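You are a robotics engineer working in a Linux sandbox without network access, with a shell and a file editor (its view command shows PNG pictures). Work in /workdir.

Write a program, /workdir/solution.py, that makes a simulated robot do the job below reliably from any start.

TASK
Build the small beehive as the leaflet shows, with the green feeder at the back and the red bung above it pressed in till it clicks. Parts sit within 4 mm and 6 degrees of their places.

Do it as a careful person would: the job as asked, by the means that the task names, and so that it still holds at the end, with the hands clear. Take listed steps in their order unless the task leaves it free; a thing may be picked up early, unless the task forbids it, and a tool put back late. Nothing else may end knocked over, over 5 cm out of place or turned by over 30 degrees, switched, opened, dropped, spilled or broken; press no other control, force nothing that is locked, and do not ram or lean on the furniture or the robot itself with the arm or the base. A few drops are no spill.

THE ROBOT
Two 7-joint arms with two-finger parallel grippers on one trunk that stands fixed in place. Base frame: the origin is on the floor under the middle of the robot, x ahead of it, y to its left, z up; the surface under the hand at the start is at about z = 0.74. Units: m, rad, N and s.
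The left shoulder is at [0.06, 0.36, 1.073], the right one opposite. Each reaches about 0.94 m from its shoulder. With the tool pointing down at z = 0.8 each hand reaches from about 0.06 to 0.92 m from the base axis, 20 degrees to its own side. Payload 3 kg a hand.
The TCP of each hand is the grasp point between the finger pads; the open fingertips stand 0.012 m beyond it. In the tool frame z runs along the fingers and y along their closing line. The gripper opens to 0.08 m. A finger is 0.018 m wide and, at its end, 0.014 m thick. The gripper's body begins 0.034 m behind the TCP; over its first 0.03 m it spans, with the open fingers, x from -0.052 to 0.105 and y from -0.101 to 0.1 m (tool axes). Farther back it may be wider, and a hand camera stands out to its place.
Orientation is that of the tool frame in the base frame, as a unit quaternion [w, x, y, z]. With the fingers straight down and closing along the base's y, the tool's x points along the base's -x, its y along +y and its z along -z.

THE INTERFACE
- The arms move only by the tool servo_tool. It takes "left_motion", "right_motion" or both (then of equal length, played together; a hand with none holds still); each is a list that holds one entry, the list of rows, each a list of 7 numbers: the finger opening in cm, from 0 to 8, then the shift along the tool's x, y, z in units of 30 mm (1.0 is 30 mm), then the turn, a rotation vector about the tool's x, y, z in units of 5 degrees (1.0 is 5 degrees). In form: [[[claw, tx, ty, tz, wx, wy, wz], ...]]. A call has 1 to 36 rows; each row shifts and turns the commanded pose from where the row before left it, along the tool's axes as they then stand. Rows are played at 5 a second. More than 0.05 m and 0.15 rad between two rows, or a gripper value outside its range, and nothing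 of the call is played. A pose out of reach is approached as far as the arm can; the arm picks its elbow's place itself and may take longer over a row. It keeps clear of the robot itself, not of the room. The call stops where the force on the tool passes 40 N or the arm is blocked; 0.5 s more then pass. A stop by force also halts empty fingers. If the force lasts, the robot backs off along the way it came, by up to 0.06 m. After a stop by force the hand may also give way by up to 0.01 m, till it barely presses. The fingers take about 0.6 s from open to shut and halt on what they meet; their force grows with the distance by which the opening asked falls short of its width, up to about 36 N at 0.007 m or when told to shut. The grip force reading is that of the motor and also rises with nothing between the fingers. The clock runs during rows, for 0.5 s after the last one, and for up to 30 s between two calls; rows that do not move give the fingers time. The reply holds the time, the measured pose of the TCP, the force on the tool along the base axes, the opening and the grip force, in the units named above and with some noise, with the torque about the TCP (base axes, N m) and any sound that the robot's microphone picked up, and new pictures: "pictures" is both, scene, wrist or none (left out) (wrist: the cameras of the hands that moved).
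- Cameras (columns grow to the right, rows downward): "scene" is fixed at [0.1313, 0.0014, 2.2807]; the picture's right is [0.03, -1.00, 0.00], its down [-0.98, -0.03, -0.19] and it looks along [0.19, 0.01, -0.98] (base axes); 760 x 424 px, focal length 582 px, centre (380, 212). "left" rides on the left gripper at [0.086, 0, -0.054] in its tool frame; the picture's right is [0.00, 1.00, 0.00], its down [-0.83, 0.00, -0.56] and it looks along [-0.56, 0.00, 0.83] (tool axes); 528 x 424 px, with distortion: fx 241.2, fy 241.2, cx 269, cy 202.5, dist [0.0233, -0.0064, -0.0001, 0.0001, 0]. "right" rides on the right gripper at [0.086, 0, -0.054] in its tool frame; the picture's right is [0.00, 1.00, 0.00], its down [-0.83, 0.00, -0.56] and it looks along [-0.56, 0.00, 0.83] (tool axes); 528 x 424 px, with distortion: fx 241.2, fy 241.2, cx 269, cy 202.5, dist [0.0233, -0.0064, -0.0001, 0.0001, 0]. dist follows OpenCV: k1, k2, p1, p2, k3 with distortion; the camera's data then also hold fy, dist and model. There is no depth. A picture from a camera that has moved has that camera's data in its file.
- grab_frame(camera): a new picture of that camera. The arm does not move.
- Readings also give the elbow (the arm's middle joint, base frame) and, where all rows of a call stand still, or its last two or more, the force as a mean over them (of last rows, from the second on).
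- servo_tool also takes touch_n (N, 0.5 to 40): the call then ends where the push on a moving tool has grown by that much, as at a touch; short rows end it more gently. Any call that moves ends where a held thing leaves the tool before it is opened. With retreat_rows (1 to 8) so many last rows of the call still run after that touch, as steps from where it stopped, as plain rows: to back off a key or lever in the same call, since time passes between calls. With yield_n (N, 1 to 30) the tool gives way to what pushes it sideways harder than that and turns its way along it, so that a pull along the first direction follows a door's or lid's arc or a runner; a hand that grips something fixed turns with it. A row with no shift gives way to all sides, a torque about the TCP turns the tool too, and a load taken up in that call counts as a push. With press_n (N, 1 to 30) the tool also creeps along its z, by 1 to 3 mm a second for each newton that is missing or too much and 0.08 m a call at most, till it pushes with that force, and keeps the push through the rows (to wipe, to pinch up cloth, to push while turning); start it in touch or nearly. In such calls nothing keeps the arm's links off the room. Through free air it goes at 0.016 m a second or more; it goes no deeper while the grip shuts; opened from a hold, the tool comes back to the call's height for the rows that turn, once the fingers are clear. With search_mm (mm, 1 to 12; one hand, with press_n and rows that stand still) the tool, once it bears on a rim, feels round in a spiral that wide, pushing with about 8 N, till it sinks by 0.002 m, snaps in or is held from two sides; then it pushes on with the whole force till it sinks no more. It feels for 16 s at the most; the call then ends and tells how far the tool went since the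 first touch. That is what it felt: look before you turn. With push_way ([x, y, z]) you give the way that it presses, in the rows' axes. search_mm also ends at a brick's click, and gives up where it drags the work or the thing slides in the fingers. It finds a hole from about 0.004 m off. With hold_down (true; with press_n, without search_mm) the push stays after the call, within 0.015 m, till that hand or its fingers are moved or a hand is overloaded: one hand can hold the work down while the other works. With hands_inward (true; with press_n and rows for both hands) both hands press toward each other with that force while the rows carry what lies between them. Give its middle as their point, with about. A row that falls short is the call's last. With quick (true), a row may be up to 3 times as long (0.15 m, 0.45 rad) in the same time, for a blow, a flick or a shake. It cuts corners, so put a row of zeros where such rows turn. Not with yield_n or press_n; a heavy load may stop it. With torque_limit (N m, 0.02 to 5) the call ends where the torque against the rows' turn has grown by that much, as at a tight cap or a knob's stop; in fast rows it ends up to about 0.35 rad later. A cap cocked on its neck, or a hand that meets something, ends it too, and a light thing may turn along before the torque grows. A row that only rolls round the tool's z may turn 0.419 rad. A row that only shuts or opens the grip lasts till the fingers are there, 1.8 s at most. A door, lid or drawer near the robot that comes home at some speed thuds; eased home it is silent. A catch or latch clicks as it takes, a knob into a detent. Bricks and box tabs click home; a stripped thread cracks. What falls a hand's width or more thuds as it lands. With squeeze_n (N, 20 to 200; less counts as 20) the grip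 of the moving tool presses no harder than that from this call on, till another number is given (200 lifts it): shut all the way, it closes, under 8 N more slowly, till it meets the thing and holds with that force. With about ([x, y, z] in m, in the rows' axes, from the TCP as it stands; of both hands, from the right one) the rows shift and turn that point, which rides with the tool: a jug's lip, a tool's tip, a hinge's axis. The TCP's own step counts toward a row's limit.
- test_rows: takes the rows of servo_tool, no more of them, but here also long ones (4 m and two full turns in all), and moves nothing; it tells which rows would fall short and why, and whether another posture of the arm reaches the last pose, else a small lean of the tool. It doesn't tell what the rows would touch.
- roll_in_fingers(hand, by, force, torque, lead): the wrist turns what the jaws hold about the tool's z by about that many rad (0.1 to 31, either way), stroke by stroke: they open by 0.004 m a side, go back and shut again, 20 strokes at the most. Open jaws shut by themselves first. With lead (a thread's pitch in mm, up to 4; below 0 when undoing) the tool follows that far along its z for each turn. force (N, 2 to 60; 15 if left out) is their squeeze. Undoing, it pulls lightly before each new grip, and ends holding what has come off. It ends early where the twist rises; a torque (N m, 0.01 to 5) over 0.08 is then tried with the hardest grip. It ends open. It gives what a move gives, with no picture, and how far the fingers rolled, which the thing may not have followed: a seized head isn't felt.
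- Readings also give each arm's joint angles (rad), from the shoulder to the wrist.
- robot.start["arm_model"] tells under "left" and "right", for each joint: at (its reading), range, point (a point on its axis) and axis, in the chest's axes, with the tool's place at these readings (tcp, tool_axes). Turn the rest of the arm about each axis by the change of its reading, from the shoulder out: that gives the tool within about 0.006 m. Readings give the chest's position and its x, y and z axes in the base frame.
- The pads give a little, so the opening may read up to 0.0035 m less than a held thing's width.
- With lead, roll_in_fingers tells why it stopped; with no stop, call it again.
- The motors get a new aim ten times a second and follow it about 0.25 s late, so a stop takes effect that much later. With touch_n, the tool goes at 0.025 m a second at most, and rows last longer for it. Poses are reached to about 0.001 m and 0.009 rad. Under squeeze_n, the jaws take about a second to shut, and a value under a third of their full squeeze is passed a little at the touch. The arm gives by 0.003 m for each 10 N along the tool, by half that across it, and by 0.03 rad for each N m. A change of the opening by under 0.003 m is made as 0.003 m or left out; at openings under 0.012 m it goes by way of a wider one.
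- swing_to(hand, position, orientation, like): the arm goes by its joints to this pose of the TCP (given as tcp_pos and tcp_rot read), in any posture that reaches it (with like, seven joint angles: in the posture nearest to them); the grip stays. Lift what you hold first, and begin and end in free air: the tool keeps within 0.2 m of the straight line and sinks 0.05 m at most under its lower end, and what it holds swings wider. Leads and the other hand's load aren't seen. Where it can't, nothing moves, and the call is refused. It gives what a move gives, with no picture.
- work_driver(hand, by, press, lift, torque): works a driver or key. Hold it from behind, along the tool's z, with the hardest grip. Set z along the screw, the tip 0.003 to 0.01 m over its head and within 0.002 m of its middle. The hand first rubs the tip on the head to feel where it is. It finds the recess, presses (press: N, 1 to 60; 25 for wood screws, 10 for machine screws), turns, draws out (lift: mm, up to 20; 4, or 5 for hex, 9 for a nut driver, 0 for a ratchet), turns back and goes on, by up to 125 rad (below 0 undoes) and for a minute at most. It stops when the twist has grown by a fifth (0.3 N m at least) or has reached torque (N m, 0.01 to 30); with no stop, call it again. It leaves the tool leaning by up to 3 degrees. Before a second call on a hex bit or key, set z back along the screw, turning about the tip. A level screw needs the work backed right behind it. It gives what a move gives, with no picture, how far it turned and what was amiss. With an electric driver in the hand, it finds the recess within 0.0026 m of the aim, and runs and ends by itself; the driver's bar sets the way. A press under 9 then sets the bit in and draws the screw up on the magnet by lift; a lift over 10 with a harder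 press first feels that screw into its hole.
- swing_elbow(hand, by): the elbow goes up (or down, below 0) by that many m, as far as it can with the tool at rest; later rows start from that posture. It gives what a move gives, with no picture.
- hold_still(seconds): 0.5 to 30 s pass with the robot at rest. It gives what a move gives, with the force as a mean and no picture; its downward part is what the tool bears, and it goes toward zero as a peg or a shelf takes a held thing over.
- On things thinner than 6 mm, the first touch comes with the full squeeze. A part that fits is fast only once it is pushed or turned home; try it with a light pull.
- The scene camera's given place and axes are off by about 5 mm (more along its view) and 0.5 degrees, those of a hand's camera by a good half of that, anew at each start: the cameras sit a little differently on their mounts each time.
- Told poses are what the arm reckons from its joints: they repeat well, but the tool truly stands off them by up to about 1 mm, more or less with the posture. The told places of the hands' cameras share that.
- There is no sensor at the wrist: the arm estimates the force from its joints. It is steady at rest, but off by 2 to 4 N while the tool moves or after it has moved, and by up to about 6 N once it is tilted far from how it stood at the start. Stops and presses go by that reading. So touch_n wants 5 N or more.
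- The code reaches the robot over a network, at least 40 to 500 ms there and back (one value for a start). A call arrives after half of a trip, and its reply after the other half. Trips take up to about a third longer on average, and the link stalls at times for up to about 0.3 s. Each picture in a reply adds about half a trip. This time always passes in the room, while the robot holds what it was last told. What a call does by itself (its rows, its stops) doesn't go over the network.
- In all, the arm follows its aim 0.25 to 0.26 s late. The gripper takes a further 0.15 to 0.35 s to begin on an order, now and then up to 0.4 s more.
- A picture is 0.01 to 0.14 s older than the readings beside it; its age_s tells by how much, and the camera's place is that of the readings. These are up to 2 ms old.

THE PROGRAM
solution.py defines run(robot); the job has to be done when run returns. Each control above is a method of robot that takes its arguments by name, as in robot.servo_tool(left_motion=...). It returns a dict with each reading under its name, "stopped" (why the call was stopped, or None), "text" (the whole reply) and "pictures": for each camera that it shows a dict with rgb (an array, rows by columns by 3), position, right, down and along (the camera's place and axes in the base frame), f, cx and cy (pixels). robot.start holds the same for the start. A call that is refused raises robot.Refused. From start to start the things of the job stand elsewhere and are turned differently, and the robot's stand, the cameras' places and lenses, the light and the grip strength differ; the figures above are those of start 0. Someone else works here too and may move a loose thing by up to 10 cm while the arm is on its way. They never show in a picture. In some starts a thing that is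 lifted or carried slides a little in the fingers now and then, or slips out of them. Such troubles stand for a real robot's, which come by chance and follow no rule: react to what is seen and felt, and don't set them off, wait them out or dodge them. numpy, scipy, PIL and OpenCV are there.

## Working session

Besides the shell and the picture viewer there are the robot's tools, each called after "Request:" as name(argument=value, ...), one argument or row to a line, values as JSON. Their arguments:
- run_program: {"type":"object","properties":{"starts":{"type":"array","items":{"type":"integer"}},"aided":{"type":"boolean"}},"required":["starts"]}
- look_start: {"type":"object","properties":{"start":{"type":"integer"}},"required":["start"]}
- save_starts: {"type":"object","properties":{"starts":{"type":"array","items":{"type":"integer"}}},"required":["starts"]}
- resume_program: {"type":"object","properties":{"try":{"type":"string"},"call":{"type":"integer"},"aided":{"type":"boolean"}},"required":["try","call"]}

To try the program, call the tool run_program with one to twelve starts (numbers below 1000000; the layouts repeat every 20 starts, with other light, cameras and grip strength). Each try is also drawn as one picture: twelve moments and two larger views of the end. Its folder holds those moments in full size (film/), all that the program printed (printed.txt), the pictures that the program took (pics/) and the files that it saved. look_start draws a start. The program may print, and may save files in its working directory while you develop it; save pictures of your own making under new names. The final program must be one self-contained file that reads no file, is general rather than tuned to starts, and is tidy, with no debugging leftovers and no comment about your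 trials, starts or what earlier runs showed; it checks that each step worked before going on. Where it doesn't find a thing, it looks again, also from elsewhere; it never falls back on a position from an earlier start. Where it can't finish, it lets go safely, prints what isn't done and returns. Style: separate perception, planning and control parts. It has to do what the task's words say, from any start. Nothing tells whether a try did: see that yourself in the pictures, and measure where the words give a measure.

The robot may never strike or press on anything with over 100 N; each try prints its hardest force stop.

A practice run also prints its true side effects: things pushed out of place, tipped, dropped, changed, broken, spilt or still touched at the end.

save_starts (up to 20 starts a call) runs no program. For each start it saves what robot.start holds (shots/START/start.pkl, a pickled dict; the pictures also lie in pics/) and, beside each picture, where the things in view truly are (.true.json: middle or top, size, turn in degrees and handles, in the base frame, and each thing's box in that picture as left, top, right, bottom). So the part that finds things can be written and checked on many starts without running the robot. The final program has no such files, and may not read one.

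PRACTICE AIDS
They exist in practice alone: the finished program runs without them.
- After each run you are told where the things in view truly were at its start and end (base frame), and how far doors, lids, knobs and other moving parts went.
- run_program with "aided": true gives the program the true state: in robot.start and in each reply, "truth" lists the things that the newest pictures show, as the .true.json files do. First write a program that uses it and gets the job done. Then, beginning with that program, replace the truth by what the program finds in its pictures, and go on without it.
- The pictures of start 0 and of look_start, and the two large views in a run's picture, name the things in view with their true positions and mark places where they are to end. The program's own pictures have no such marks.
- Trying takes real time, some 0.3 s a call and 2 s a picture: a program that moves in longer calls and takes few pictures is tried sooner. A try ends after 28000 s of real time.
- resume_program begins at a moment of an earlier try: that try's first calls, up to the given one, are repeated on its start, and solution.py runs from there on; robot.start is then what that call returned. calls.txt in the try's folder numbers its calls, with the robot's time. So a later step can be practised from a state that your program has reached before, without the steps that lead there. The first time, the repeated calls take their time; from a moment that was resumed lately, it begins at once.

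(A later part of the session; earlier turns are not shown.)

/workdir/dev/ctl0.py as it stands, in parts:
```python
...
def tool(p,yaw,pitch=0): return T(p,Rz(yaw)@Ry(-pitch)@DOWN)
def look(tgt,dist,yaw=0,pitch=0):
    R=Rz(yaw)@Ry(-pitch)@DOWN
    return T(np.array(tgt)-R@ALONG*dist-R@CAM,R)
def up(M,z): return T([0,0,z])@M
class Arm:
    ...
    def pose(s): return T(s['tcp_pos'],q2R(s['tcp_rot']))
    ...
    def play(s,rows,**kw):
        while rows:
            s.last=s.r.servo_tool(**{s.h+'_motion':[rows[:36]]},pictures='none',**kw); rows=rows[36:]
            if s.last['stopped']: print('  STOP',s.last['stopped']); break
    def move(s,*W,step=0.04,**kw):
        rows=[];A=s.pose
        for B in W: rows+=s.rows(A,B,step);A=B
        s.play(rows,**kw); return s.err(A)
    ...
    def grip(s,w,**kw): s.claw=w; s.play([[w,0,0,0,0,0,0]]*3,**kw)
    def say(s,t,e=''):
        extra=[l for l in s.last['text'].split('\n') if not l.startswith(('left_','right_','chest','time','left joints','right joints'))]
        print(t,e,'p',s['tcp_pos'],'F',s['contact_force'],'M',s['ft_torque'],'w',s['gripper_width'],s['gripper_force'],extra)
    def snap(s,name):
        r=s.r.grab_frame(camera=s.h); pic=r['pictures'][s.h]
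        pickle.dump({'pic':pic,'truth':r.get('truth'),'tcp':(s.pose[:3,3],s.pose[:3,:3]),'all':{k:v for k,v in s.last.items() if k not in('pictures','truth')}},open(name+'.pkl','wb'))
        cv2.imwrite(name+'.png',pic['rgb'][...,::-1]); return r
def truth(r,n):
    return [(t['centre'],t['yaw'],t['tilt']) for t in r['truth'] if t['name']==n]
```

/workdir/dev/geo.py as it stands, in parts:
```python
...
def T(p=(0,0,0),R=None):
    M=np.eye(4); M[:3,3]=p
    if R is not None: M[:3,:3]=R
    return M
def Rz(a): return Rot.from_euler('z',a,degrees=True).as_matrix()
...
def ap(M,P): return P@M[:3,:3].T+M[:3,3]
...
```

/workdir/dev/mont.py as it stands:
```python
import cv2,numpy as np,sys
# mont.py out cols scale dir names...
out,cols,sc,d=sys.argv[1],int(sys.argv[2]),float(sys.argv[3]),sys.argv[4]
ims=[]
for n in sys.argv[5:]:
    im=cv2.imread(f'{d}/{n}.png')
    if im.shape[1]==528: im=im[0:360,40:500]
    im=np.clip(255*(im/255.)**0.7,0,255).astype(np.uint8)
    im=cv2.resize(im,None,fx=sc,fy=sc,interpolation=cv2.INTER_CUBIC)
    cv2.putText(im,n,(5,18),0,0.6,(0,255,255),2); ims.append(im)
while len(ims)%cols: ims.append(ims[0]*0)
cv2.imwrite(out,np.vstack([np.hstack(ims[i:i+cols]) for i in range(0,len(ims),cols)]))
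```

```bash
cd /workdir; cat > solution.py <<'E'
import sys; sys.path.insert(0,'/workdir/dev')
from ctl0 import *
def P(x,y,a): return T([x/1000,y/1000,0.74],Rz(a))
def at(M,x,y,z): return ap(M,np.array([x,y,z])/1000)
def run(robot):
    robot.start=robot.hold_still(seconds=0.5)
    L,R=Arm(robot,'left'),Arm(robot,'right'); L.claw=0
    F=P(529.9,45.3,-90.8); B=P(749.7,293.4,-92.8); S=P(398.2,287.7,-12.6)
    H=F@T([0,0.0178,0.044])
    t=tool(at(F,-20,-76.2,28+14.5),-90.8)
    L.move(up(t,0.025))
    L.say('ins',L.move(up(t,-0.003),step=0.005,touch_n=6)); L.grip(2.2); L.say('rel'); L.move(up(t,0.15)); r=L.snap('ent_done'); print(truth(r,'entrance block'),truth(r,'hive floor'),at(F,0,-76.2,36))
    L.grip(4)
    g=tool(at(B,-64.5,0,113-18),-2.8)
    L.move(up(L.pose,0.05),up(g,0.1)); L.move(g,step=0.02); L.grip(0)
    t=tool(at(H,-64.5,0,113-18),-0.8)
    L.say('mv',L.move(up(g,0.13),up(t,0.085),up(t,0.025)));L.move(up(t,0.02)); r=L.snap('body_hover');print(truth(r,'hive body'),truth(r,'hive floor')); R.snap('body_side')
    L.say('ins',L.move(up(t,-0.003),step=0.005,touch_n=10)); L.grip(3); L.move(up(t,0.1)); r=L.snap('body_done');print(truth(r,'hive body'),truth(r,'hive floor'),at(H,0,0,56.5))
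    for k,(src,dst) in enumerate([(0,2),(-2,1),(-1,0),(1,-1),(2,-2)]):
        depth=6 if abs(dst)==2 else 10
        g=tool(at(S,0,34*src,96+12-depth),-12.6); L.claw=2.0
        L.move(up(L.pose,0.03),up(g,0.16),up(g,0.04)); L.move(up(g,0.02)); L.snap(f'f{k}_pre'); L.say('down',L.move(g,step=0.005,touch_n=8)); L.grip(0); L.say('grip')
        L.move(up(g,0.1),step=0.02); t=tool(at(H,0,34*dst,103+12-depth),-90.8)
        L.move(up(g,0.17),up(t,0.115)); r=L.snap(f'f{k}_high'); R.snap(f'f{k}_side'); L.move(up(t,0.03)); L.move(up(t,0.028)); r=L.snap(f'f{k}_hover')
        L.say('ins',L.move(up(t,0.009 if abs(dst)==2 else 0),step=0.005,touch_n=6)); L.grip(2.0); L.say('rel'); L.move(up(t,0.1)); r=L.snap(f'f{k}_done'); print(truth(r,'frame feeder'),truth(r,'comb frame'),at(H,0,34*dst,60))
    L.move(up(L.pose,0.1),look([0.53,0.05,0.88],0.4,-90,15))
    C=P(367.9,-178.2,5.8); R.claw=3.5
    g=tool(at(C,0,0,5.5+14),95.8); R.move(up(g,0.25),up(g,0.1)); R.snap('board_pre'); R.say('down',R.move(g,step=0.02)); R.grip(0); R.say('grip')
    t=tool(at(H,0,0,105.3+5.5+14),-0.8); R.move(up(g,0.22),up(t,0.07),up(t,0.025)); R.move(up(t,0.02)); R.say('hover'); r=R.snap('board_hover'); L.snap('board_side');print(truth(r,'crown board'))
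    R.say('ins',R.move(up(t,-0.003),step=0.005,touch_n=8)); R.grip(3); R.move(up(t,0.12)); r=R.snap('board_done'); print(truth(r,'crown board'),at(H,0,0,105.3+11.2)); L.snap('board_done_side')
E
```

```text
(no output)
```

Request:
resume_program(
  try="runs/007_start3",
  call=21,
  aided=true,
)

```text
start 3: the program ran to its end; ended at 191 s after 112 calls; force stops 2, the hardest at 40 N; side effects: none; picture: runs/008_start3/film.png
truly, at the start (base frame, m): hive floor middle [0.53, 0.045, 0.767], turned -91.0 degrees; entrance block middle [0.533, 0.448, 0.748], turned -167.0 degrees; hive body middle [0.649, 0.293, 0.796], turned -93.0 degrees; comb frame middle [0.413, 0.354, 0.793], turned -13.0 degrees; comb frame middle [0.405, 0.321, 0.793], turned -13.0 degrees; comb frame middle [0.391, 0.254, 0.793], turned -13.0 degrees; comb frame middle [0.383, 0.221, 0.793], turned -13.0 degrees; frame feeder middle [0.398, 0.287, 0.793], turned -13.0 degrees; crown board middle [0.368, -0.178, 0.751], turned 6.0 degrees; queen cage middle [0.319, -0.351, 0.767], turned 80.0 degrees; hive roof middle [0.598, -0.191, 0.782], turned 166.0 degrees; feed bung middle [0.304, -0.403, 0.75], turned 14.0 degrees; frame stand middle [0.398, 0.287, 0.789], turned -13.0 degrees; leaflet middle [0.856, -0.287, 0.873], turned -87.0 degrees; cage block middle [0.42, -0.325, 0.755], turned -90.0 degrees
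truly, at the end (base frame, m): hive floor middle [0.535, -0.023, 0.767], turned -80.0 degrees; entrance block middle [0.417, -0.027, 0.775], turned 135.0 degrees; hive body middle [0.553, -0.078, 0.852], turned -53.0 degrees; comb frame middle [0.408, 0.092, 0.76], turned -82.0 degrees; comb frame middle [0.43, 0.108, 0.747], turned -165.0 degrees; comb frame middle [0.543, -0.079, 0.804], turned -142.0 degrees; comb frame middle [0.545, -0.042, 0.785], turned 90.0 degrees; frame feeder middle [0.608, -0.036, 0.851], turned -53.0 degrees; crown board middle [0.355, -0.227, 0.751], turned 4.0 degrees; queen cage middle [0.319, -0.351, 0.767], turned 80.0 degrees; hive roof middle [0.617, -0.24, 0.782], turned 166.0 degrees; feed bung middle [0.304, -0.403, 0.75], turned 14.0 degrees; frame stand middle [0.398, 0.287, 0.789], turned -12.0 degrees
t at 40 N']
[([0.611, 0.045, 0.848], -94.0, 9)] [([0.413, 0.354, 0.793], -13.0, 0), ([0.405, 0.321, 0.793], -13.0, 0), ([0.553, 0.047, 0.909], -91.0, 27), ([0.581, 0.048, 0.826], -83.0, 81)] [0.54769826 0.04505147 0.844     ]
down [-0.32  0.62  0.2   0.22 -0.14  0.43] p [0.4053, 0.3215, 0.8382] F [0.1, 0.3, 0.8] M [-0.21, 0.02, 0.05] w 0.0203 0.1 ['stops so far: 2, the hardest at 40 N']
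grip  p [0.4053, 0.3215, 0.8371] F [0.1, 0.1, 0.2] M [-0.13, 0.08, 0.04] w 0.014 46.8 ['stops so far: 2, the hardest at 40 N']
ins [-0.    0.67 -0.3   0.    0.    0.15] p [0.5137, 0.0462, 0.8887] F [-1.5, 0.7, 0.5] M [0.06, -0.2, 0.15] w 0.014 47.3 ['stops so far: 2, the hardest at 40 N']
rel  p [0.5147, 0.0453, 0.8893] F [-0.9, -1.3, 1.6] M [-0.08, -0.14, 0.13] w 0.02 0.0 ['stops so far: 2, the hardest at 40 N']
[([0.606, -0.035, 0.851], -52.0, 7)] [([0.413, 0.355, 0.793], -12.0, 0), ([0.43, 0.108, 0.747], -165.0, 89), ([0.543, -0.08, 0.805], -142.0, 99), ([0.545, -0.042, 0.785], 90.0, 87)] [0.51370158 0.04552619 0.844     ]
down [ 0.37 -1.06 -0.4  -0.2   0.25  0.31] p [0.4134, 0.353, 0.8416] F [-0.1, 0.3, 0.7] M [-0.05, 0.0, 0.28] w 0.02 0.0 ['stops so far: 2, the hardest at 40 N']
grip  p [0.4133, 0.353, 0.8413] F [-2.3, 0.2, 2.1] M [-0.04, 0.0, 0.23] w 0.014 46.9 ['stops so far: 2, the hardest at 40 N']
ins [ 0.3  -0.5   0.3   0.16 -0.16 -0.01] p [0.48, 0.0455, 0.9023] F [-0.1, 1.0, -0.7] M [-0.21, 0.09, 0.2] w 0.014 47.0 ['stops so far: 2, the hardest at 40 N']
rel  p [0.4797, 0.0457, 0.9021] F [-0.3, -0.4, 0.2] M [-0.07, 0.03, 0.12] w 0.02 0.0 ['stops so far: 2, the hardest at 40 N']
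[([0.606, -0.035, 0.851], -52.0, 7)] [([0.408, 0.092, 0.76], -82.0, 92), ([0.43, 0.108, 0.747], -165.0, 89), ([0.543, -0.08, 0.805], -142.0, 99), ([0.545, -0.042, 0.785], 90.0, 87)] [0.47970489 0.0460009  0.844     ]
down [ 0.8   0.2  -0.3   0.07  0.25 -0.05] p [0.3687, -0.178, 0.7592] F [-0.6, 0.8, 2.9] M [-0.1, 0.07, 0.23] w 0.0352 0.1 ['stops so far: 2, the hardest at 40 N']
grip  p [0.3687, -0.1777, 0.7593] F [0.8, 1.6, 2.2] M [-0.21, 0.14, 0.13] w 0.0 34.4 ['stops so far: 2, the hardest at 40 N']
hover  p [0.5474, 0.0441, 0.9289] F [0.3, 3.0, 2.5] M [-0.34, 0.18, 0.12] w 0.0 34.3 ['stops so far: 2, the hardest at 40 N']
[([0.355, -0.227, 0.751], 4.0, 0)]
ins [-0.3   0.45  0.4   0.    0.   -0.35] p [0.5474, 0.0455, 0.9062] F [-1.5, 0.7, 0.3] M [-0.11, -0.04, 0.13] w 0.0 34.6 ['stops so far: 2, the hardest at 40 N']
[([0.355, -0.227, 0.751], 4.0, 0)] [0.54769826 0.04505147 0.9005    ]
```

```bash
cd /workdir; head -22 runs/008_start3/printed.txt | cut -c1-260; python3 dev/mont.py v/a.png 3 1.1 runs/008_start3 ent_done body_hover body_done f0_pre f0_high f0_hover f0_done f1_high f1_done
```

```text
  STOP stopped in row 3 (left hand): the force on the tool changed by as much as was asked; the commanded pose now lies on the row's line, as far along as the tool got
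ins [-0.59 -0.76 27.   -0.08 -0.08 -0.33] p [0.4534, 0.0656, 0.8065] F [-0.8, 0.8, 1.1] M [-0.15, 0.01, 0.18] w 0.0132 47.0 ["stopped in row 3 (left hand): the force on the tool changed by as much as was asked; the commanded pose now lies on the row's line, as
rel  p [0.4537, 0.0659, 0.8066] F [-1.6, 0.6, 0.1] M [-0.14, -0.09, 0.22] w 0.0222 0.0 []
[([0.453, 0.084, 0.793], 82.0, 15)] [([0.53, 0.045, 0.767], -91.0, 0)] [0.45370743 0.04636392 0.776     ]
mv [ 0.1  -1.45 -0.2   0.46  0.23 -0.12] p [0.5487, 0.1081, 0.9038] F [-0.8, 0.3, -2.4] M [0.09, -0.07, 0.19] w 0.014 47.3 []
[([0.55, 0.046, 0.863], -91.0, 2)] [([0.53, 0.045, 0.767], -91.0, 0)]
  STOP stopped in row 4 (left hand): the force on the tool changed by as much as was asked; the commanded pose now lies on the row's line, as far along as the tool got
ins [ 0.6   0.45 17.6  -0.46  0.12  0.34] p [0.5492, 0.11, 0.8936] F [1.0, -0.2, -1.0] M [0.05, 0.17, 0.32] w 0.014 46.8 ["stopped in row 4 (left hand): the force on the tool changed by as much as was asked; the commanded pose now lies on the row's line, as fa
[([0.543, 0.044, 0.854], -89.0, 7)] [([0.53, 0.045, 0.767], -91.0, 0)] [0.54769826 0.04505147 0.8405    ]
down [ 0.9  -0.2   0.3   0.01  0.11 -0.03] p [0.3991, 0.2875, 0.8423] F [-0.5, -0.5, 0.4] M [0.01, -0.04, 0.19] w 0.02 0.0 []
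grip  p [0.399, 0.2875, 0.8423] F [0.4, -0.3, 0.8] M [0.0, 0.06, 0.21] w 0.0138 46.3 []
  STOP stopped in row 3 (left hand): the force on the tool changed by as much as was asked; the commanded pose now lies on the row's line, as far along as the tool got
ins [ 0.21 -0.8  19.2   0.    0.16  0.15] p [0.6159, 0.0433, 0.9212] F [-0.2, 0.7, 0.2] M [-0.08, -0.12, 0.25] w 0.0138 46.8 ["stopped in row 3 (left hand): the force on the tool changed by as much as was asked; the commanded pose now lies on the row's line, a
rel  p [0.6151, 0.0437, 0.9211] F [-0.1, 0.1, -0.6] M [-0.1, -0.12, 0.18] w 0.0198 0.0 []
[([0.615, 0.042, 0.865], -92.0, 6)] [([0.413, 0.354, 0.793], -13.0, 0), ([0.405, 0.321, 0.793], -13.0, 0), ([0.391, 0.254, 0.793], -13.0, 0), ([0.383, 0.221, 0.793], -13.0, 0)] [0.61569164 0.04410204 0.844     ]
down [ 0.33  0.06 -0.4  -0.34  0.04 -0.14] p [0.3837, 0.2214, 0.8376] F [-1.0, 0.1, 0.7] M [-0.23, -0.02, 0.11] w 0.0198 0.0 []
grip  p [0.3836, 0.2214, 0.8377] F [-1.1, 0.6, 0.6] M [-0.22, -0.06, 0.09] w 0.014 47.1 []
  STOP stopped in row 2 (left hand): the force on the tool changed by as much as was asked; the commanded pose now lies on the row's line, as far along as the tool got
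ins [-0.89 -0.18 29.3  -0.   -0.32  0.15] p [0.5808, 0.0444, 0.9183] F [-1.5, -1.5, -1.0] M [0.02, -0.2, -0.04] w 0.0143 47.5 ["stopped in row 2 (left hand): the force on the tool changed by as much as was asked; the commanded pose now lies on the row's line, 
rel  p [0.5814, 0.0453, 0.9185] F [0.1, -1.4, 0.6] M [-0.08, -0.01, -0.02] w 0.0203 0.0 []
[([0.614, 0.037, 0.852], -87.0, 6)] [([0.413, 0.354, 0.793], -13.0, 0), ([0.405, 0.321, 0.793], -13.0, 0), ([0.391, 0.254, 0.793], -13.0, 0), ([0.579, 0.045, 0.83], -57.0, 86)] [0.58169495 0.04457676 0.844     ]
down [ 0.52 -0.12 -0.5  -0.2   0.25  0.08] p [0.3913, 0.2544, 0.8375] F [0.2, 0.2, 0.7] M [-0.02, 0.01, 0.25] w 0.0203 0.0 []
```

View /workdir/v/a.png

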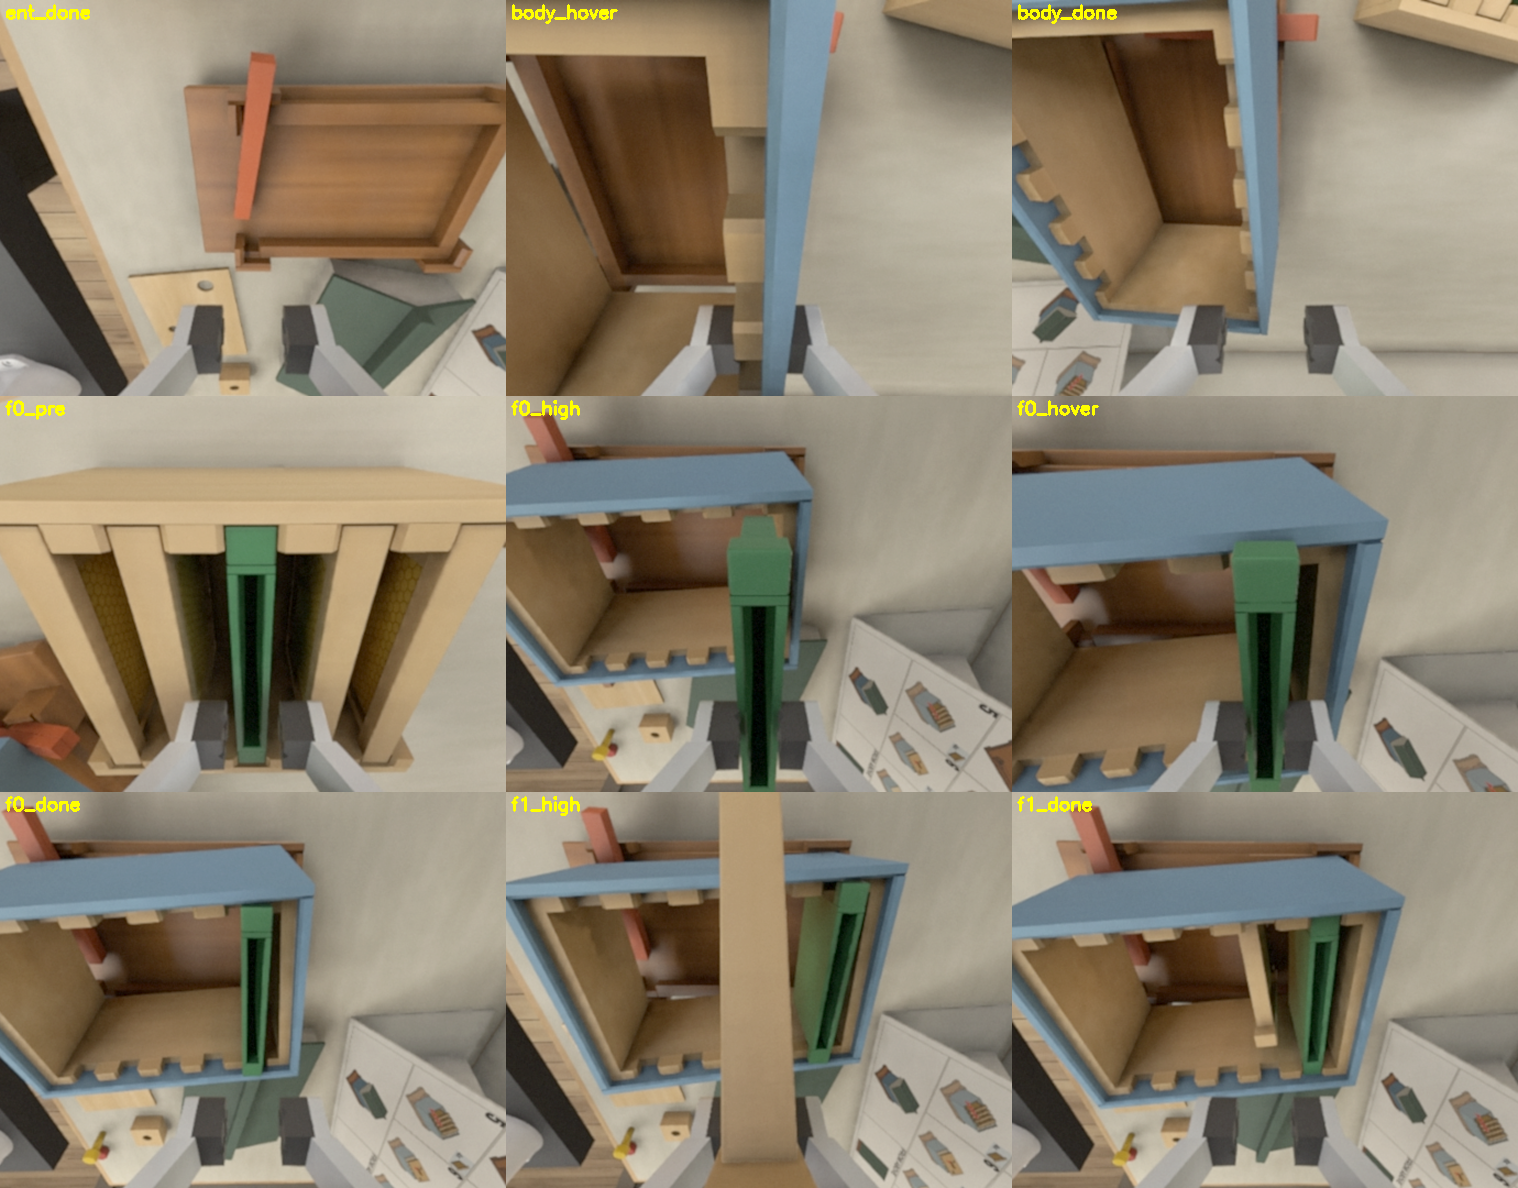

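```bash
cd /workdir; python3 - <<'E'
s=open('solution.py').read()
s=s.replace("at(F,-20,-76.2","at(F,20,-76.2")
s+='''    R.claw=5
    for name,src,yaw,h,dst,zt in(('cage',(319,-351.3),0,55.3,(-36,-17.1),111-38),('bung',(304,-403.3),0,20,(30,68.2),105)):
        R.move(up(R.pose,0.05))
        g=tool([src[0]/1000,src[1]/1000,0.74+(h-(13 if name=='bung' else 15)+12)/1000],90)
        R.move(up(g,0.22),up(g,0.08)); R.snap(name+'_pre'); R.say('down',R.move(g,step=0.02)); print(R['joint angles']); R.grip(0); R.say('grip')
        t=tool(at(H,*dst,zt+(g[2,3]-0.74)*1000),90)
        hv=0.05 if name=='cage' else 0.015
        R.move(up(g,0.2),up(t,0.1),up(t,hv)); R.say('hover',R.move(up(t,hv-.003))); r=R.snap(name+'_hover'); L.snap(name+'_side'); print(truth(r,'queen cage'),truth(r,'feed bung'),at(H,*dst,zt+h/2))
        R.say('ins',R.move(up(t,-0.002),step=0.005,touch_n=8))
        if name=='bung':
            for i in range(8):
                R.play([[0,0,0,0.05,0,0,0]]+[[0,0,0,0,0,0,0]]*2); R.say('press')
                if 'click' in R.last['text'] or R['contact_force'][2]>30: break
        R.grip(5); R.move(up(t,0.08)); r=R.snap(name+'_done'); print(truth(r,'queen cage'),truth(r,'feed bung'),truth(r,'crown board'))
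    O=P(598.2,-190.9,166.2); R.claw=4
    g=tool(at(O,0,0,82-1),76.2); R.move(up(R.pose,0.05),up(g,0.2),up(g,0.1)); R.snap('roof_pre'); R.say('down',R.move(g,step=0.02)); R.grip(0); R.say('grip')
    t=tool(at(H,0,0,81+113),-0.8); R.move(up(g,0.22),up(t,0.07),up(t,0.035)); R.move(up(t,0.03)); R.say('hover'); r=R.snap('roof_hover'); L.snap('roof_side');print(truth(r,'hive roof'))
    R.say('ins',R.move(up(t,-0.04),step=0.005,touch_n=10)); R.grip(3); R.move(up(t,0.12)); r=R.snap('roof_done'); print(truth(r,'hive roof'),at(H,0,0,113+41)); L.snap('roof_done_side')
'''
open('solution.py','w').write(s)
E
sed -i "s/if not l.startswith(('left_','right_','chest','time','left joints','right joints'))/if not l.startswith(('left_','right_','chest','time','left joints','right joints','stop'))/; s/print('  STOP',s.last\['stopped'\])/print('  STOP',s.last['stopped'][:70])/" dev/ctl0.py
```

```text
(no output)
```

Request:
resume_program(
  try="runs/007_start3",
  call=21,
  aided=true,
)

```text
start 3: the program ran to its end; ended at 271 s after 159 calls; force stops 0; side effects: none; picture: runs/009_start3/film.png
truly, at the start (base frame, m): hive floor middle [0.53, 0.045, 0.767], turned -91.0 degrees; entrance block middle [0.533, 0.448, 0.748], turned -167.0 degrees; hive body middle [0.649, 0.293, 0.796], turned -93.0 degrees; comb frame middle [0.413, 0.354, 0.793], turned -13.0 degrees; comb frame middle [0.405, 0.321, 0.793], turned -13.0 degrees; comb frame middle [0.391, 0.254, 0.793], turned -13.0 degrees; comb frame middle [0.383, 0.221, 0.793], turned -13.0 degrees; frame feeder middle [0.398, 0.287, 0.793], turned -13.0 degrees; crown board middle [0.368, -0.178, 0.751], turned 6.0 degrees; queen cage middle [0.319, -0.351, 0.767], turned 80.0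 degrees; hive roof middle [0.598, -0.191, 0.782], turned 166.0 degrees; feed bung middle [0.304, -0.403, 0.75], turned 14.0 degrees; frame stand middle [0.398, 0.287, 0.789], turned -13.0 degrees; leaflet middle [0.856, -0.287, 0.873], turned -87.0 degrees; cage block middle [0.42, -0.325, 0.755], turned -90.0 degrees
truly, at the end (base frame, m): hive floor middle [0.539, 0.042, 0.767], turned -89.0 degrees; entrance block middle [0.462, 0.041, 0.776], turned 91.0 degrees; hive body middle [0.557, 0.043, 0.84], turned -89.0 degrees; hive roof middle [0.544, 0.049, 0.937], turned 89.0 degrees; feed bung middle [0.304, -0.403, 0.75], turned 14.0 degrees; frame stand middle [0.398, 0.288, 0.789], turned -13.0 degrees
3, 0.75], 14.0, 0)] [0.53110257 0.08128672 0.88465   ]
ins [-0.    0.11  1.   -0.08 -0.08 -0.08] p [0.5311, 0.0814, 0.9083] F [-1.1, 1.4, 1.3] M [-0.16, -0.1, 0.03] w 0.0225 46.9 []
[([0.531, 0.081, 0.882], 80.0, 0)] [([0.304, -0.403, 0.75], 14.0, 0)] [([0.548, 0.045, 0.901], -91.0, 0)]
down [  5.7   -0.7  140.9    0.32   0.65   0.16] p [0.3097, -0.404, 0.8999] F [-1.7, 1.0, 1.7] M [-0.14, -0.11, 0.15] w 0.0505 0.1 ['right hand out of reach, approached as far as the arm can: row 1 (row 1: joint 2, 4 at its end (1 is at the shoulder); short by 0.01 m and 0.0 rad)']
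[-1.171, -1.723, 1.443, 3.032, 1.454, 1.745, -2.637]
grip  p [0.3096, -0.4039, 0.9] F [-1.7, 1.6, 1.1] M [-0.18, -0.11, 0.11] w 0.0 36.0 []
hover [ 0.63  0.2  -0.3   0.    0.   -0.16] p [0.6161, 0.0143, 0.9197] F [0.2, 1.6, 0.6] M [-0.19, 0.12, 0.03] w 0.0 36.5 []
[([0.531, 0.081, 0.882], 80.0, 0)] [([0.304, -0.403, 0.75], 14.0, 0)] [0.61547275 0.01410218 0.899     ]
ins [-0.37  0.6   1.4   0.    0.    0.32] p [0.6151, 0.0147, 0.9074] F [-1.1, 2.3, 3.7] M [-0.12, 0.1, 0.05] w 0.0 36.1 []
press  p [0.6152, 0.0146, 0.9074] F [-1.5, 1.8, 8.4] M [-0.14, 0.15, 0.09] w 0.0 36.3 []
press  p [0.6152, 0.0146, 0.9074] F [-2.0, 1.5, 10.5] M [-0.14, 0.16, 0.06] w 0.0 36.5 []
press  p [0.6152, 0.0146, 0.9074] F [-2.9, 1.4, 14.1] M [-0.17, 0.19, 0.08] w 0.0 36.6 []
press  p [0.6152, 0.0146, 0.9074] F [-3.2, 1.1, 16.2] M [-0.16, 0.23, 0.08] w 0.0 36.0 []
press  p [0.6152, 0.0146, 0.9074] F [-4.2, 0.8, 20.1] M [-0.17, 0.25, 0.08] w 0.0 36.1 []
press  p [0.6153, 0.0146, 0.9074] F [-4.6, 0.6, 21.9] M [-0.19, 0.27, 0.09] w 0.0 36.3 []
press  p [0.6153, 0.0146, 0.9074] F [-5.6, 0.3, 25.8] M [-0.2, 0.3, 0.06] w 0.0 36.1 []
press  p [0.6153, 0.0146, 0.9074] F [-5.9, 0.0, 27.6] M [-0.2, 0.32, 0.07] w 0.0 36.5 []
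[([0.54, 0.079, 0.882], 80.0, 0)] [([0.304, -0.403, 0.75], 14.0, 0)] [([0.557, 0.043, 0.9], -89.0, 0)]
down [ 0.8   1.    0.8   0.05 -0.25 -0.17] p [0.599, -0.1899, 0.8218] F [-1.7, 0.8, 1.2] M [-0.1, -0.15, 0.07] w 0.0398 0.0 []
grip  p [0.5989, -0.1903, 0.8211] F [1.7, -0.8, 2.2] M [0.06, 0.22, 0.04] w 0.0158 47.0 []
hover  p [0.5479, 0.0453, 1.0075] F [0.3, 0.7, -0.8] M [0.0, 0.1, 0.06] w 0.0158 47.6 []
[([0.547, 0.046, 0.968], 89.0, 0)]
  STOP stopped in row 8 (right hand): the force on the tool changed by as muc
ins [ 0.    1.15 40.1   0.    0.   -0.35] p [0.5477, 0.0462, 0.9781] F [0.3, -0.2, -0.2] M [0.05, 0.13, 0.04] w 0.0158 47.0 []
[([0.544, 0.049, 0.937], 89.0, 7)] [0.54769826 0.04505147 0.938     ]
```

```bash
cd /workdir; head -52 runs/009_start3/printed.txt | cut -c1-230 | grep -v '^rel\|^grip'; python3 dev/mont.py v/a.png 3 1.1 runs/009_start3 f1_high f1_hover f4_done board_hover board_side cage_hover cage_side roof_hover roof_side
```

```text
  STOP stopped in row 4 (left hand): the force on the tool changed by as much
ins [-3.00e-02  4.30e-01  1.76e+01 -4.00e-01  2.50e-01 -1.00e-02] p [0.4534, 0.0268, 0.7971] F [-1.5, 1.2, -0.8] M [-0.3, -0.1, 0.16] w 0.0132 46.8 []
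[([0.453, 0.047, 0.776], 89.0, 0)] [([0.53, 0.045, 0.767], -91.0, 0)] [0.45370743 0.04636392 0.776     ]
mv [-0.3   0.55  0.1  -0.11  0.34 -0.35] p [0.5483, 0.1101, 0.9041] F [-2.0, -0.2, -3.9] M [0.26, -0.31, 0.15] w 0.014 46.7 []
[([0.549, 0.046, 0.859], -91.0, 0)] [([0.53, 0.045, 0.767], -91.0, 0)]
  STOP stopped in row 5 (left hand): the force on the tool changed by as much
ins [-0.3   0.25  4.1  -0.23 -0.11  0.23] p [0.5483, 0.1098, 0.8801] F [-1.5, 1.6, -0.2] M [-0.05, 0.17, 0.04] w 0.014 47.0 []
[([0.549, 0.045, 0.84], -91.0, 0)] [([0.53, 0.045, 0.767], -91.0, 0)] [0.54769826 0.04505147 0.8405    ]
down [ 0.3  -0.2   0.6  -0.24 -0.09  0.2 ] p [0.3985, 0.2875, 0.8426] F [-0.3, 0.7, 0.6] M [-0.12, -0.07, 0.21] w 0.02 0.0 []
ins [-0.39 -0.4  -0.7   0.16 -0.   -0.17] p [0.6153, 0.0437, 0.9013] F [0.5, 0.4, 0.2] M [-0.22, 0.09, 0.18] w 0.0138 46.9 []
[([0.616, 0.045, 0.844], -91.0, 0)] [([0.413, 0.354, 0.793], -13.0, 0), ([0.405, 0.321, 0.793], -13.0, 0), ([0.391, 0.254, 0.793], -13.0, 0), ([0.383, 0.221, 0.793], -13.0, 0)] [0.61569164 0.04410204 0.844     ]
down [ 0.33 -0.24 -0.1  -0.25 -0.2  -0.26] p [0.3837, 0.2211, 0.8379] F [-1.0, 0.3, 0.1] M [-0.16, 0.03, 0.24] w 0.0198 0.1 []
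ins [ 0.61 -0.28  0.2  -0.16  0.    0.31] p [0.5823, 0.0443, 0.8892] F [-0.7, 0.2, 1.4] M [-0.14, -0.02, 0.36] w 0.014 46.6 []
[([0.616, 0.045, 0.844], -91.0, 0)] [([0.413, 0.354, 0.793], -13.0, 0), ([0.405, 0.321, 0.793], -13.0, 0), ([0.391, 0.254, 0.793], -13.0, 0), ([0.583, 0.045, 0.844], -90.0, 0)] [0.58169495 0.04457676 0.844     ]
down [ 0.22 -0.22 -0.2  -0.13 -0.1   0.43] p [0.391, 0.2543, 0.8378] F [0.3, 0.8, 0.9] M [-0.17, 0.05, 0.18] w 0.02 0.0 []
ins [ 0.2  -0.65 -0.3   0.    0.16 -0.33] p [0.5479, 0.0444, 0.8887] F [-0.2, 2.0, 0.7] M [-0.14, -0.11, 0.27] w 0.014 46.4 []
[([0.616, 0.044, 0.844], -91.0, 0)] [([0.413, 0.354, 0.793], -13.0, 0), ([0.405, 0.321, 0.793], -13.0, 0), ([0.548, 0.045, 0.844], -91.0, 0), ([0.582, 0.045, 0.844], -91.0, 0)] [0.54769826 0.04505147 0.844     ]
down [-0.02 -0.28  0.3   0.25  0.2  -0.03] p [0.4056, 0.3206, 0.8383] F [-0.4, 0.7, 0.9] M [-0.29, -0.05, 0.25] w 0.02 0.1 []
ins [-0.   -0.63  0.2  -0.   -0.16 -0.33] p [0.5137, 0.0449, 0.8892] F [-0.6, -0.8, 2.4] M [0.03, -0.11, 0.4] w 0.014 47.1 []
[([0.616, 0.044, 0.844], -91.0, 0)] [([0.413, 0.354, 0.793], -13.0, 0), ([0.514, 0.045, 0.844], -91.0, 0), ([0.548, 0.045, 0.844], -91.0, 0), ([0.582, 0.045, 0.844], -91.0, 0)] [0.51370158 0.04552619 0.844     ]
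down [-0.33  0.04  0.1   0.01  0.11 -0.03] p [0.4127, 0.3541, 0.8421] F [-0.1, 0.7, -0.2] M [-0.14, 0.04, 0.32] w 0.02 0.0 []
ins [ 0.1   0.6  -0.4  -0.24  0.08 -0.17] p [0.4798, 0.0466, 0.9016] F [-2.0, 0.1, -0.7] M [-0.1, -0.07, 0.35] w 0.0138 47.0 []
[([0.616, 0.044, 0.844], -91.0, 0)] [([0.48, 0.047, 0.844], -91.0, 0), ([0.514, 0.045, 0.844], -91.0, 0), ([0.548, 0.045, 0.844], -91.0, 0), ([0.582, 0.045, 0.844], -91.0, 0)] [0.47970489 0.0460009  0.844     ]
down [ 0.1  -0.5  -0.3  -0.01  0.16 -0.05] p [0.368, -0.1787, 0.7592] F [-0.7, 1.6, 2.5] M [-0.25, 0.1, 0.0] w 0.0352 0.1 []
hover  p [0.5473, 0.0446, 0.929] F [0.4, 1.1, 1.0] M [-0.1, 0.06, 0.12] w 0.0135 47.1 []
[([0.548, 0.044, 0.921], -91.0, 0)]
  STOP stopped in row 5 (right hand): the force on the tool changed by as muc
ins [ 0.1  -0.05  2.2  -0.23  0.12  0.23] p [0.5478, 0.045, 0.908] F [0.0, 0.2, 6.6] M [-0.14, 0.36, 0.02] w 0.0135 47.1 []
[([0.549, 0.045, 0.901], -91.0, 0)] [0.54769826 0.04505147 0.9005    ]
down [-0.6   0.   -0.4   0.24  0.08  0.16] p [0.3184, -0.3513, 0.7919] F [-0.8, 1.3, 0.9] M [-0.07, 0.01, -0.07] w 0.0505 0.1 []
[-1.052, -1.342, 1.859, 2.985, 1.822, 1.306, -2.47]
hover [-0.    0.31 -0.8  -0.16  0.    0.  ] p [0.5311, 0.0816, 0.9555] F [0.7, 1.2, 2.0] M [-0.03, 0.22, 0.08] w 0.0225 47.2 []
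[([0.531, 0.082, 0.931], 80.0, 1)] [([0.304, -0.403, 0.75], 14.0, 0)] [0.53110257 0.08128672 0.88465   ]
ins [-0.    0.11  1.   -0.08 -0.08 -0.08] p [0.5311, 0.0814, 0.9083] F [-1.1, 1.4, 1.3] M [-0.16, -0.1, 0.03] w 0.0225 46.9 []
[([0.531, 0.081, 0.882], 80.0, 0)] [([0.304, -0.403, 0.75], 14.0, 0)] [([0.548, 0.045, 0.901], -91.0, 0)]
down [  5.7   -0.7  140.9    0.32   0.65   0.16] p [0.3097, -0.404, 0.8999] F [-1.7, 1.0, 1.7] M [-0.14, -0.11, 0.15] w 0.0505 0.1 ['right hand out of reach, approached as far as the arm can: row 1 (row 1: joint 2, 4 at its end (1
[-1.171, -1.723, 1.443, 3.032, 1.454, 1.745, -2.637]
hover [ 0.63  0.2  -0.3   0.    0.   -0.16] p [0.6161, 0.0143, 0.9197] F [0.2, 1.6, 0.6] M [-0.19, 0.12, 0.03] w 0.0 36.5 []
```

View /workdir/v/a.png

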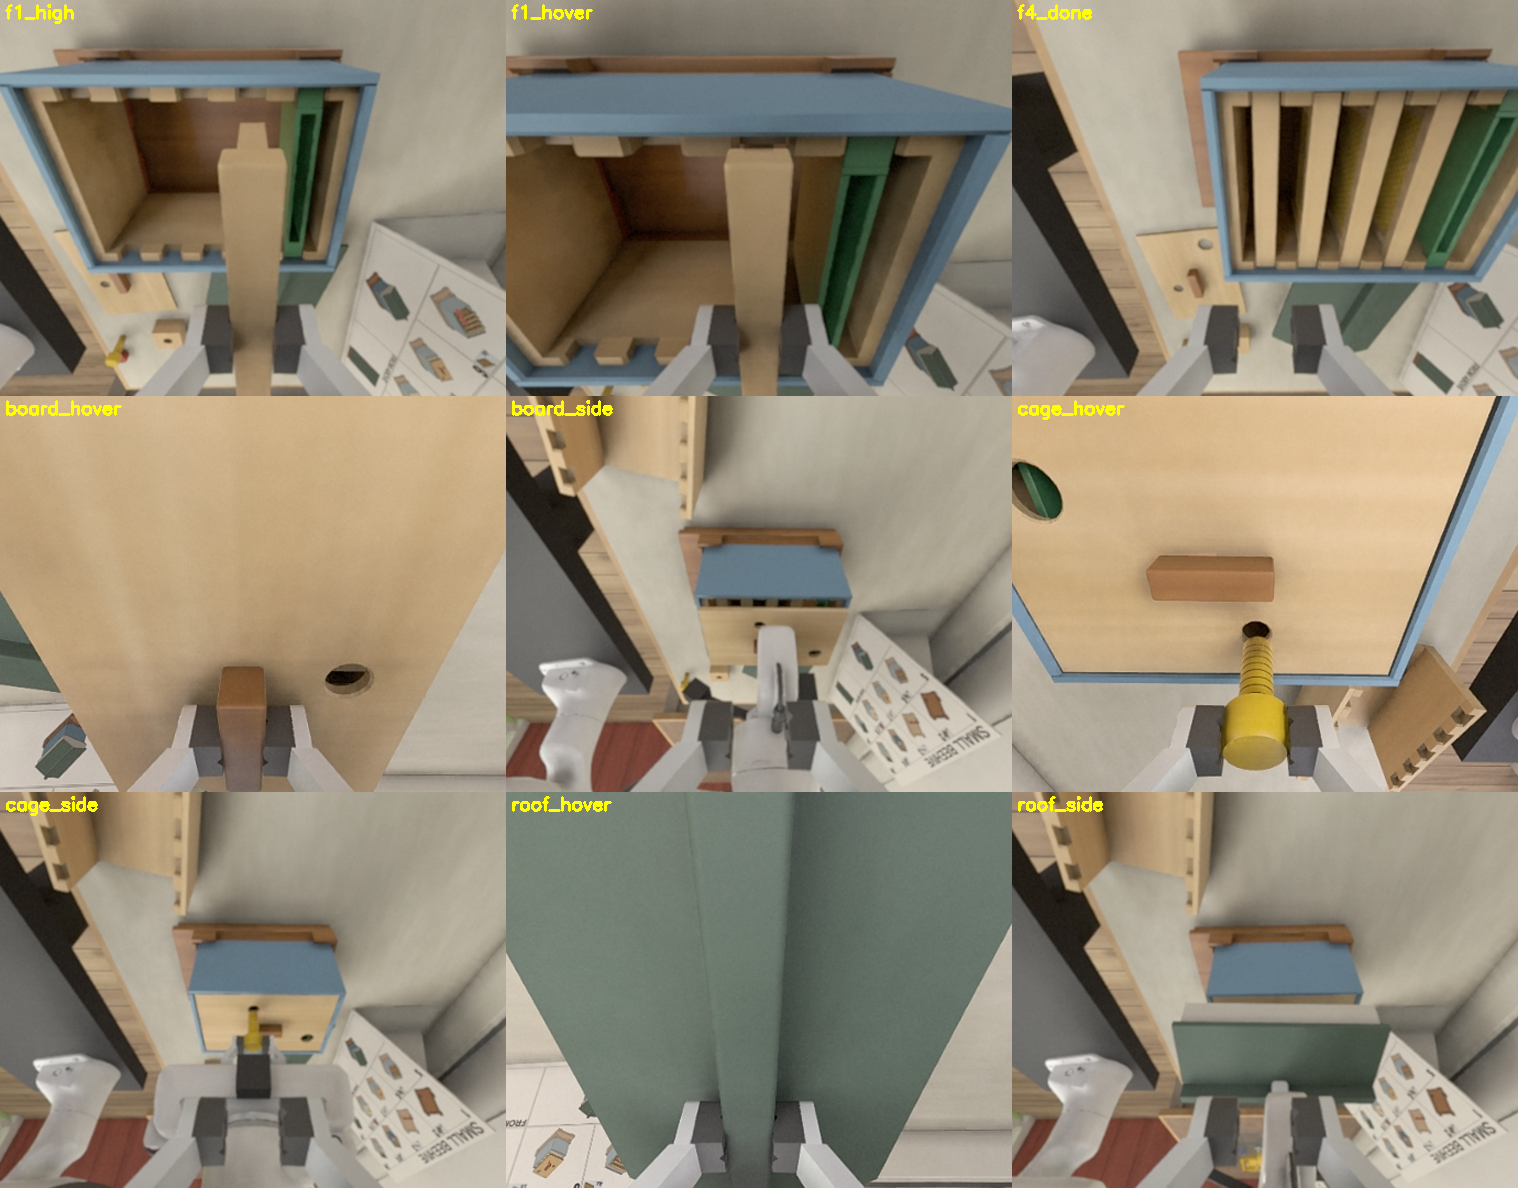

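```bash
cd /workdir; tail -36 runs/009_start3/calls.txt | tr '\n' ';'; ls runs/009_start3/pics | tail -22 | grep png | tr '\n' ' '
cat > solution.py <<'E'
import sys; sys.path.insert(0,'/workdir/dev')
from ctl0 import *
def P(x,y,a): return T([x/1000,y/1000,0.74],Rz(a))
def at(M,x,y,z): return ap(M,np.array([x,y,z])/1000)
def run(robot):
    robot.start=robot.hold_still(seconds=0.5)
    L,R=Arm(robot,'left'),Arm(robot,'right'); R.claw=5
    F=P(529.9,45.3,-90.8); H=F@T([0,0.0178,0.044])
    print(R['joint angles'])
    R.move(up(R.pose,0.05)); R.move(tool([0.5,-0.3,1.03],0)); print(R['joint angles'])
    g=tool([0.304,-0.4033,0.74+0.0215],-10,-18)@T([0,0,0])
    g=tool([0.304,-0.4033,0.74+0.0215],-50,-18)
    R.claw=3.8
    R.move(T([0.05,0,0.2])@g,up(g,0.08)); print(R['joint angles']); R.snap('bung_pre'); R.say('down',R.move(g,step=0.02)); print(R['joint angles']); R.grip(0); R.say('grip')
    t=tool(at(H,30,68.2,105+21.5),60,-18)
    R.move(up(g,0.08),T([0.08,0,0.22])@g,up(t,0.1),up(t,0.03)); r=R.snap('bung_hover'); L.snap('bung_side'); print(truth(r,'feed bung'),at(H,30,68.2,115))
    for z in(0.02,0.02,0.02,0.02,0.012,0.012,0.012,0.009,0.009): R.say('fix',R.move(up(t,z)))
    R.say('ins',R.move(up(t,-0.002),step=0.005,touch_n=8)); r=R.snap('bung_in'); print(truth(r,'feed bung'))
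    d=R.pose[:3,:3].T@np.array([0,0,-0.0015])/0.03
    for i in range(14):
        R.play([[0,*map(float,d),0,0,0]]+[[0,0,0,0,0,0,0]]*2); R.say('press')
        if 'click' in R.last['text'] or R['contact_force'][2]>30: break
    print(R.last['text'][-300:],[k for k in R.last if not k.startswith(('left','right'))])
    r=R.snap('bung_pressed'); print(truth(r,'feed bung'))
    for i in range(8):
        if R['contact_force'][2]<4: break
        R.play([[0,*map(float,-d*1.5),0,0,0]]+[[0,0,0,0,0,0,0]]*2); R.say('relax')
    R.grip(4); R.move(up(t,0.08)); r=R.snap('bung_done'); print(truth(r,'queen cage'),truth(r,'feed bung'),truth(r,'crown board'))
    O=P(598.2,-190.9,166.2); R.claw=4
    g=tool(at(O,0,0,82-1),76.2); R.move(up(R.pose,0.05),up(g,0.2),up(g,0.1)); R.snap('roof_pre'); R.say('down',R.move(g,step=0.02)); R.grip(0); R.say('grip')
    t=tool(at(H,0,0,81+113),-0.8); R.move(up(g,0.22),up(t,0.07),up(t,0.035)); R.move(up(t,0.03)); R.say('hover'); r=R.snap('roof_hover'); L.snap('roof_side');print(truth(r,'hive roof'))
    R.move(up(t,0.003));R.move(up(t,0.003))
    R.say('ins',R.move(up(t,-0.04),step=0.005,touch_n=10)); R.grip(3); R.move(up(t,0.12)); r=R.snap('roof_done'); print(truth(r,'hive roof'),at(H,0,0,113+41)); L.snap('roof_done_side')
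E
```

```text
145 220.6 s servo_tool;146 220.9 s grab_frame;147 222.1 s servo_tool;148 226.3 s servo_tool;149 226.5 s grab_frame;150 227.6 s servo_tool;151 229.3 s servo_tool;152 233.8 s servo_tool;153 234.8 s servo_tool;154 235.0 s grab_frame;155 235.3 s grab_frame;156 236.8 s servo_tool;157 238.1 s servo_tool;158 239.4 s servo_tool;159 240.7 s servo_tool;160 242.1 s servo_tool;161 243.4 s servo_tool;162 244.7 s servo_tool;163 246.0 s servo_tool;164 247.4 s servo_tool;165 250.2 s servo_tool;166 251.5 s servo_tool;167 251.7 s grab_frame;168 254.8 s servo_tool;169 255.1 s grab_frame;170 257.0 s servo_tool;171 258.7 s servo_tool;172 263.1 s servo_tool;173 264.0 s servo_tool;174 264.2 s grab_frame;175 264.6 s grab_frame;176 267.1 s servo_tool;177 268.6 s servo_tool;178 270.1 s servo_tool;179 270.3 s grab_frame;180 270.7 s grab_frame;172_left.png 177_right.png 180_right.png 186_right.png 187_left.png 200_right.png 202_right.png 208_right.png 209_left.png 214_right.png 215_left.png 
```

Request:
resume_program(
  try="runs/009_start3",
  call=146,
  aided=true,
)

```text
start 3: the program ran to its end; ended at 301 s after 60 calls; force stops 0; side effects: none; picture: runs/010_start3/film.png
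truly, at the start (base frame, m): hive floor middle [0.53, 0.045, 0.767], turned -91.0 degrees; entrance block middle [0.533, 0.448, 0.748], turned -167.0 degrees; hive body middle [0.649, 0.293, 0.796], turned -93.0 degrees; comb frame middle [0.413, 0.354, 0.793], turned -13.0 degrees; comb frame middle [0.405, 0.321, 0.793], turned -13.0 degrees; comb frame middle [0.391, 0.254, 0.793], turned -13.0 degrees; comb frame middle [0.383, 0.221, 0.793], turned -13.0 degrees; frame feeder middle [0.398, 0.287, 0.793], turned -13.0 degrees; crown board middle [0.368, -0.178, 0.751], turned 6.0 degrees; queen cage middle [0.319, -0.351, 0.767], turned 80.0 degrees; hive roof middle [0.598, -0.191, 0.782], turned 166.0 degrees; feed bung middle [0.304, -0.403, 0.75], turned 14.0 degrees; frame stand middle [0.398, 0.287, 0.789], turned -13.0 degrees; leaflet middle [0.856, -0.287, 0.873], turned -87.0 degrees; cage block middle [0.42, -0.325, 0.755], turned -90.0 degrees
truly, at the end (base frame, m): hive floor middle [0.531, 0.045, 0.767], turned -91.0 degrees; entrance block middle [0.454, 0.046, 0.776], turned 89.0 degrees; hive body middle [0.549, 0.044, 0.84], turned -91.0 degrees; hive roof middle [0.547, 0.045, 0.924], turned 89.0 degrees; frame stand middle [0.398, 0.288, 0.789], turned -13.0 degrees
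.0, 17.4] M [-0.28, 0.09, 0.02] w 0.0265 47.0 []
press  p [0.6163, 0.0141, 0.9155] F [-4.3, -0.2, 19.3] M [-0.29, 0.09, 0.03] w 0.0265 46.6 []
press  p [0.6164, 0.0141, 0.915] F [-5.3, 0.1, 20.4] M [-0.26, 0.02, 0.03] w 0.0265 47.5 []
press  p [0.6167, 0.0149, 0.9141] F [-6.1, -0.3, 22.9] M [-0.05, -0.13, -0.04] w 0.0265 47.0 []
press  p [0.6167, 0.015, 0.9137] F [-4.8, 1.1, 25.4] M [-0.04, -0.09, 0.02] w 0.0265 47.5 []
press  p [0.6168, 0.0148, 0.9111] F [-2.6, 0.1, 22.3] M [0.04, 0.1, 0.05] w 0.0265 47.1 []
press  p [0.6166, 0.0148, 0.91] F [-3.0, -0.9, 24.4] M [0.08, 0.11, -0.03] w 0.0265 47.4 ['heard: snap']
press  p [0.6166, 0.0148, 0.91] F [-3.3, -1.0, 26.7] M [0.08, 0.13, -0.05] w 0.0265 46.8 []
press  p [0.6166, 0.0148, 0.9099] F [-5.0, -1.8, 30.3] M [0.06, 0.05, -0.08] w 0.0265 46.7 []
ce: 46.7
right_joint angles: [-1.731, -1.37, 1.689, 1.306, 1.094, 1.695, -0.927]
right_elbow: [0.1901, -0.0651, 1.1271]
right joints allow a turn about the tool's z of: [2.967, -2.793]
chest position: [-0.0007, 0.0, 1.073]
chest axes: [[1.0, 0.0, 0.0007], [0.0, 1.0, 0.0001], [-0.0007, -0.0001, 1.0]] ['stopped', 'text', 'time', 'chest position', 'chest axes', 'truth', 'pictures']
[([0.616, 0.015, 0.9], 125.0, 3)]
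relax  p [0.6166, 0.0149, 0.9096] F [-4.3, -1.0, 26.5] M [0.16, 0.02, -0.06] w 0.0265 46.8 []
relax  p [0.6166, 0.0149, 0.9096] F [-2.6, -0.2, 20.8] M [0.17, 0.01, -0.06] w 0.0265 46.9 []
relax  p [0.6166, 0.0149, 0.9096] F [-1.4, 0.4, 16.8] M [0.17, -0.01, -0.06] w 0.0265 47.3 []
relax  p [0.6166, 0.0149, 0.9096] F [-0.3, 1.1, 12.6] M [0.18, -0.03, -0.08] w 0.0265 46.6 []
relax  p [0.6166, 0.0149, 0.9096] F [0.9, 1.4, 8.6] M [0.21, -0.02, -0.05] w 0.0265 47.3 []
relax  p [0.6161, 0.0143, 0.9096] F [0.3, 2.7, 1.6] M [0.0, -0.06, 0.0] w 0.0265 47.0 []
[([0.532, 0.079, 0.882], 80.0, 0)] [([0.616, 0.013, 0.9], 125.0, 3)] [([0.548, 0.043, 0.9], -91.0, 0)]
down [ 0.7   0.6  -0.2   0.09  0.07  0.15] p [0.5989, -0.1903, 0.8208] F [-1.9, 1.8, 1.6] M [-0.14, -0.2, 0.12] w 0.0395 0.0 []
grip  p [0.5989, -0.1902, 0.821] F [-1.9, 1.1, 2.0] M [-0.08, -0.2, 0.1] w 0.0158 47.3 []
hover  p [0.5477, 0.0447, 1.0077] F [0.6, 2.1, -2.1] M [-0.26, 0.23, 0.07] w 0.0158 46.9 []
[([0.547, 0.045, 0.968], 89.0, 0)]
  STOP stopped in row 6 (right hand): the force on the tool changed by as muc
ins [ 0.5  -0.15 25.9  -0.   -0.11 -0.  ] p [0.5482, 0.0449, 0.9639] F [0.6, 2.7, -2.6] M [-0.3, 0.1, 0.11] w 0.0158 46.6 []
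[([0.547, 0.045, 0.924], 89.0, 0)] [0.54769826 0.04505147 0.938     ]
```

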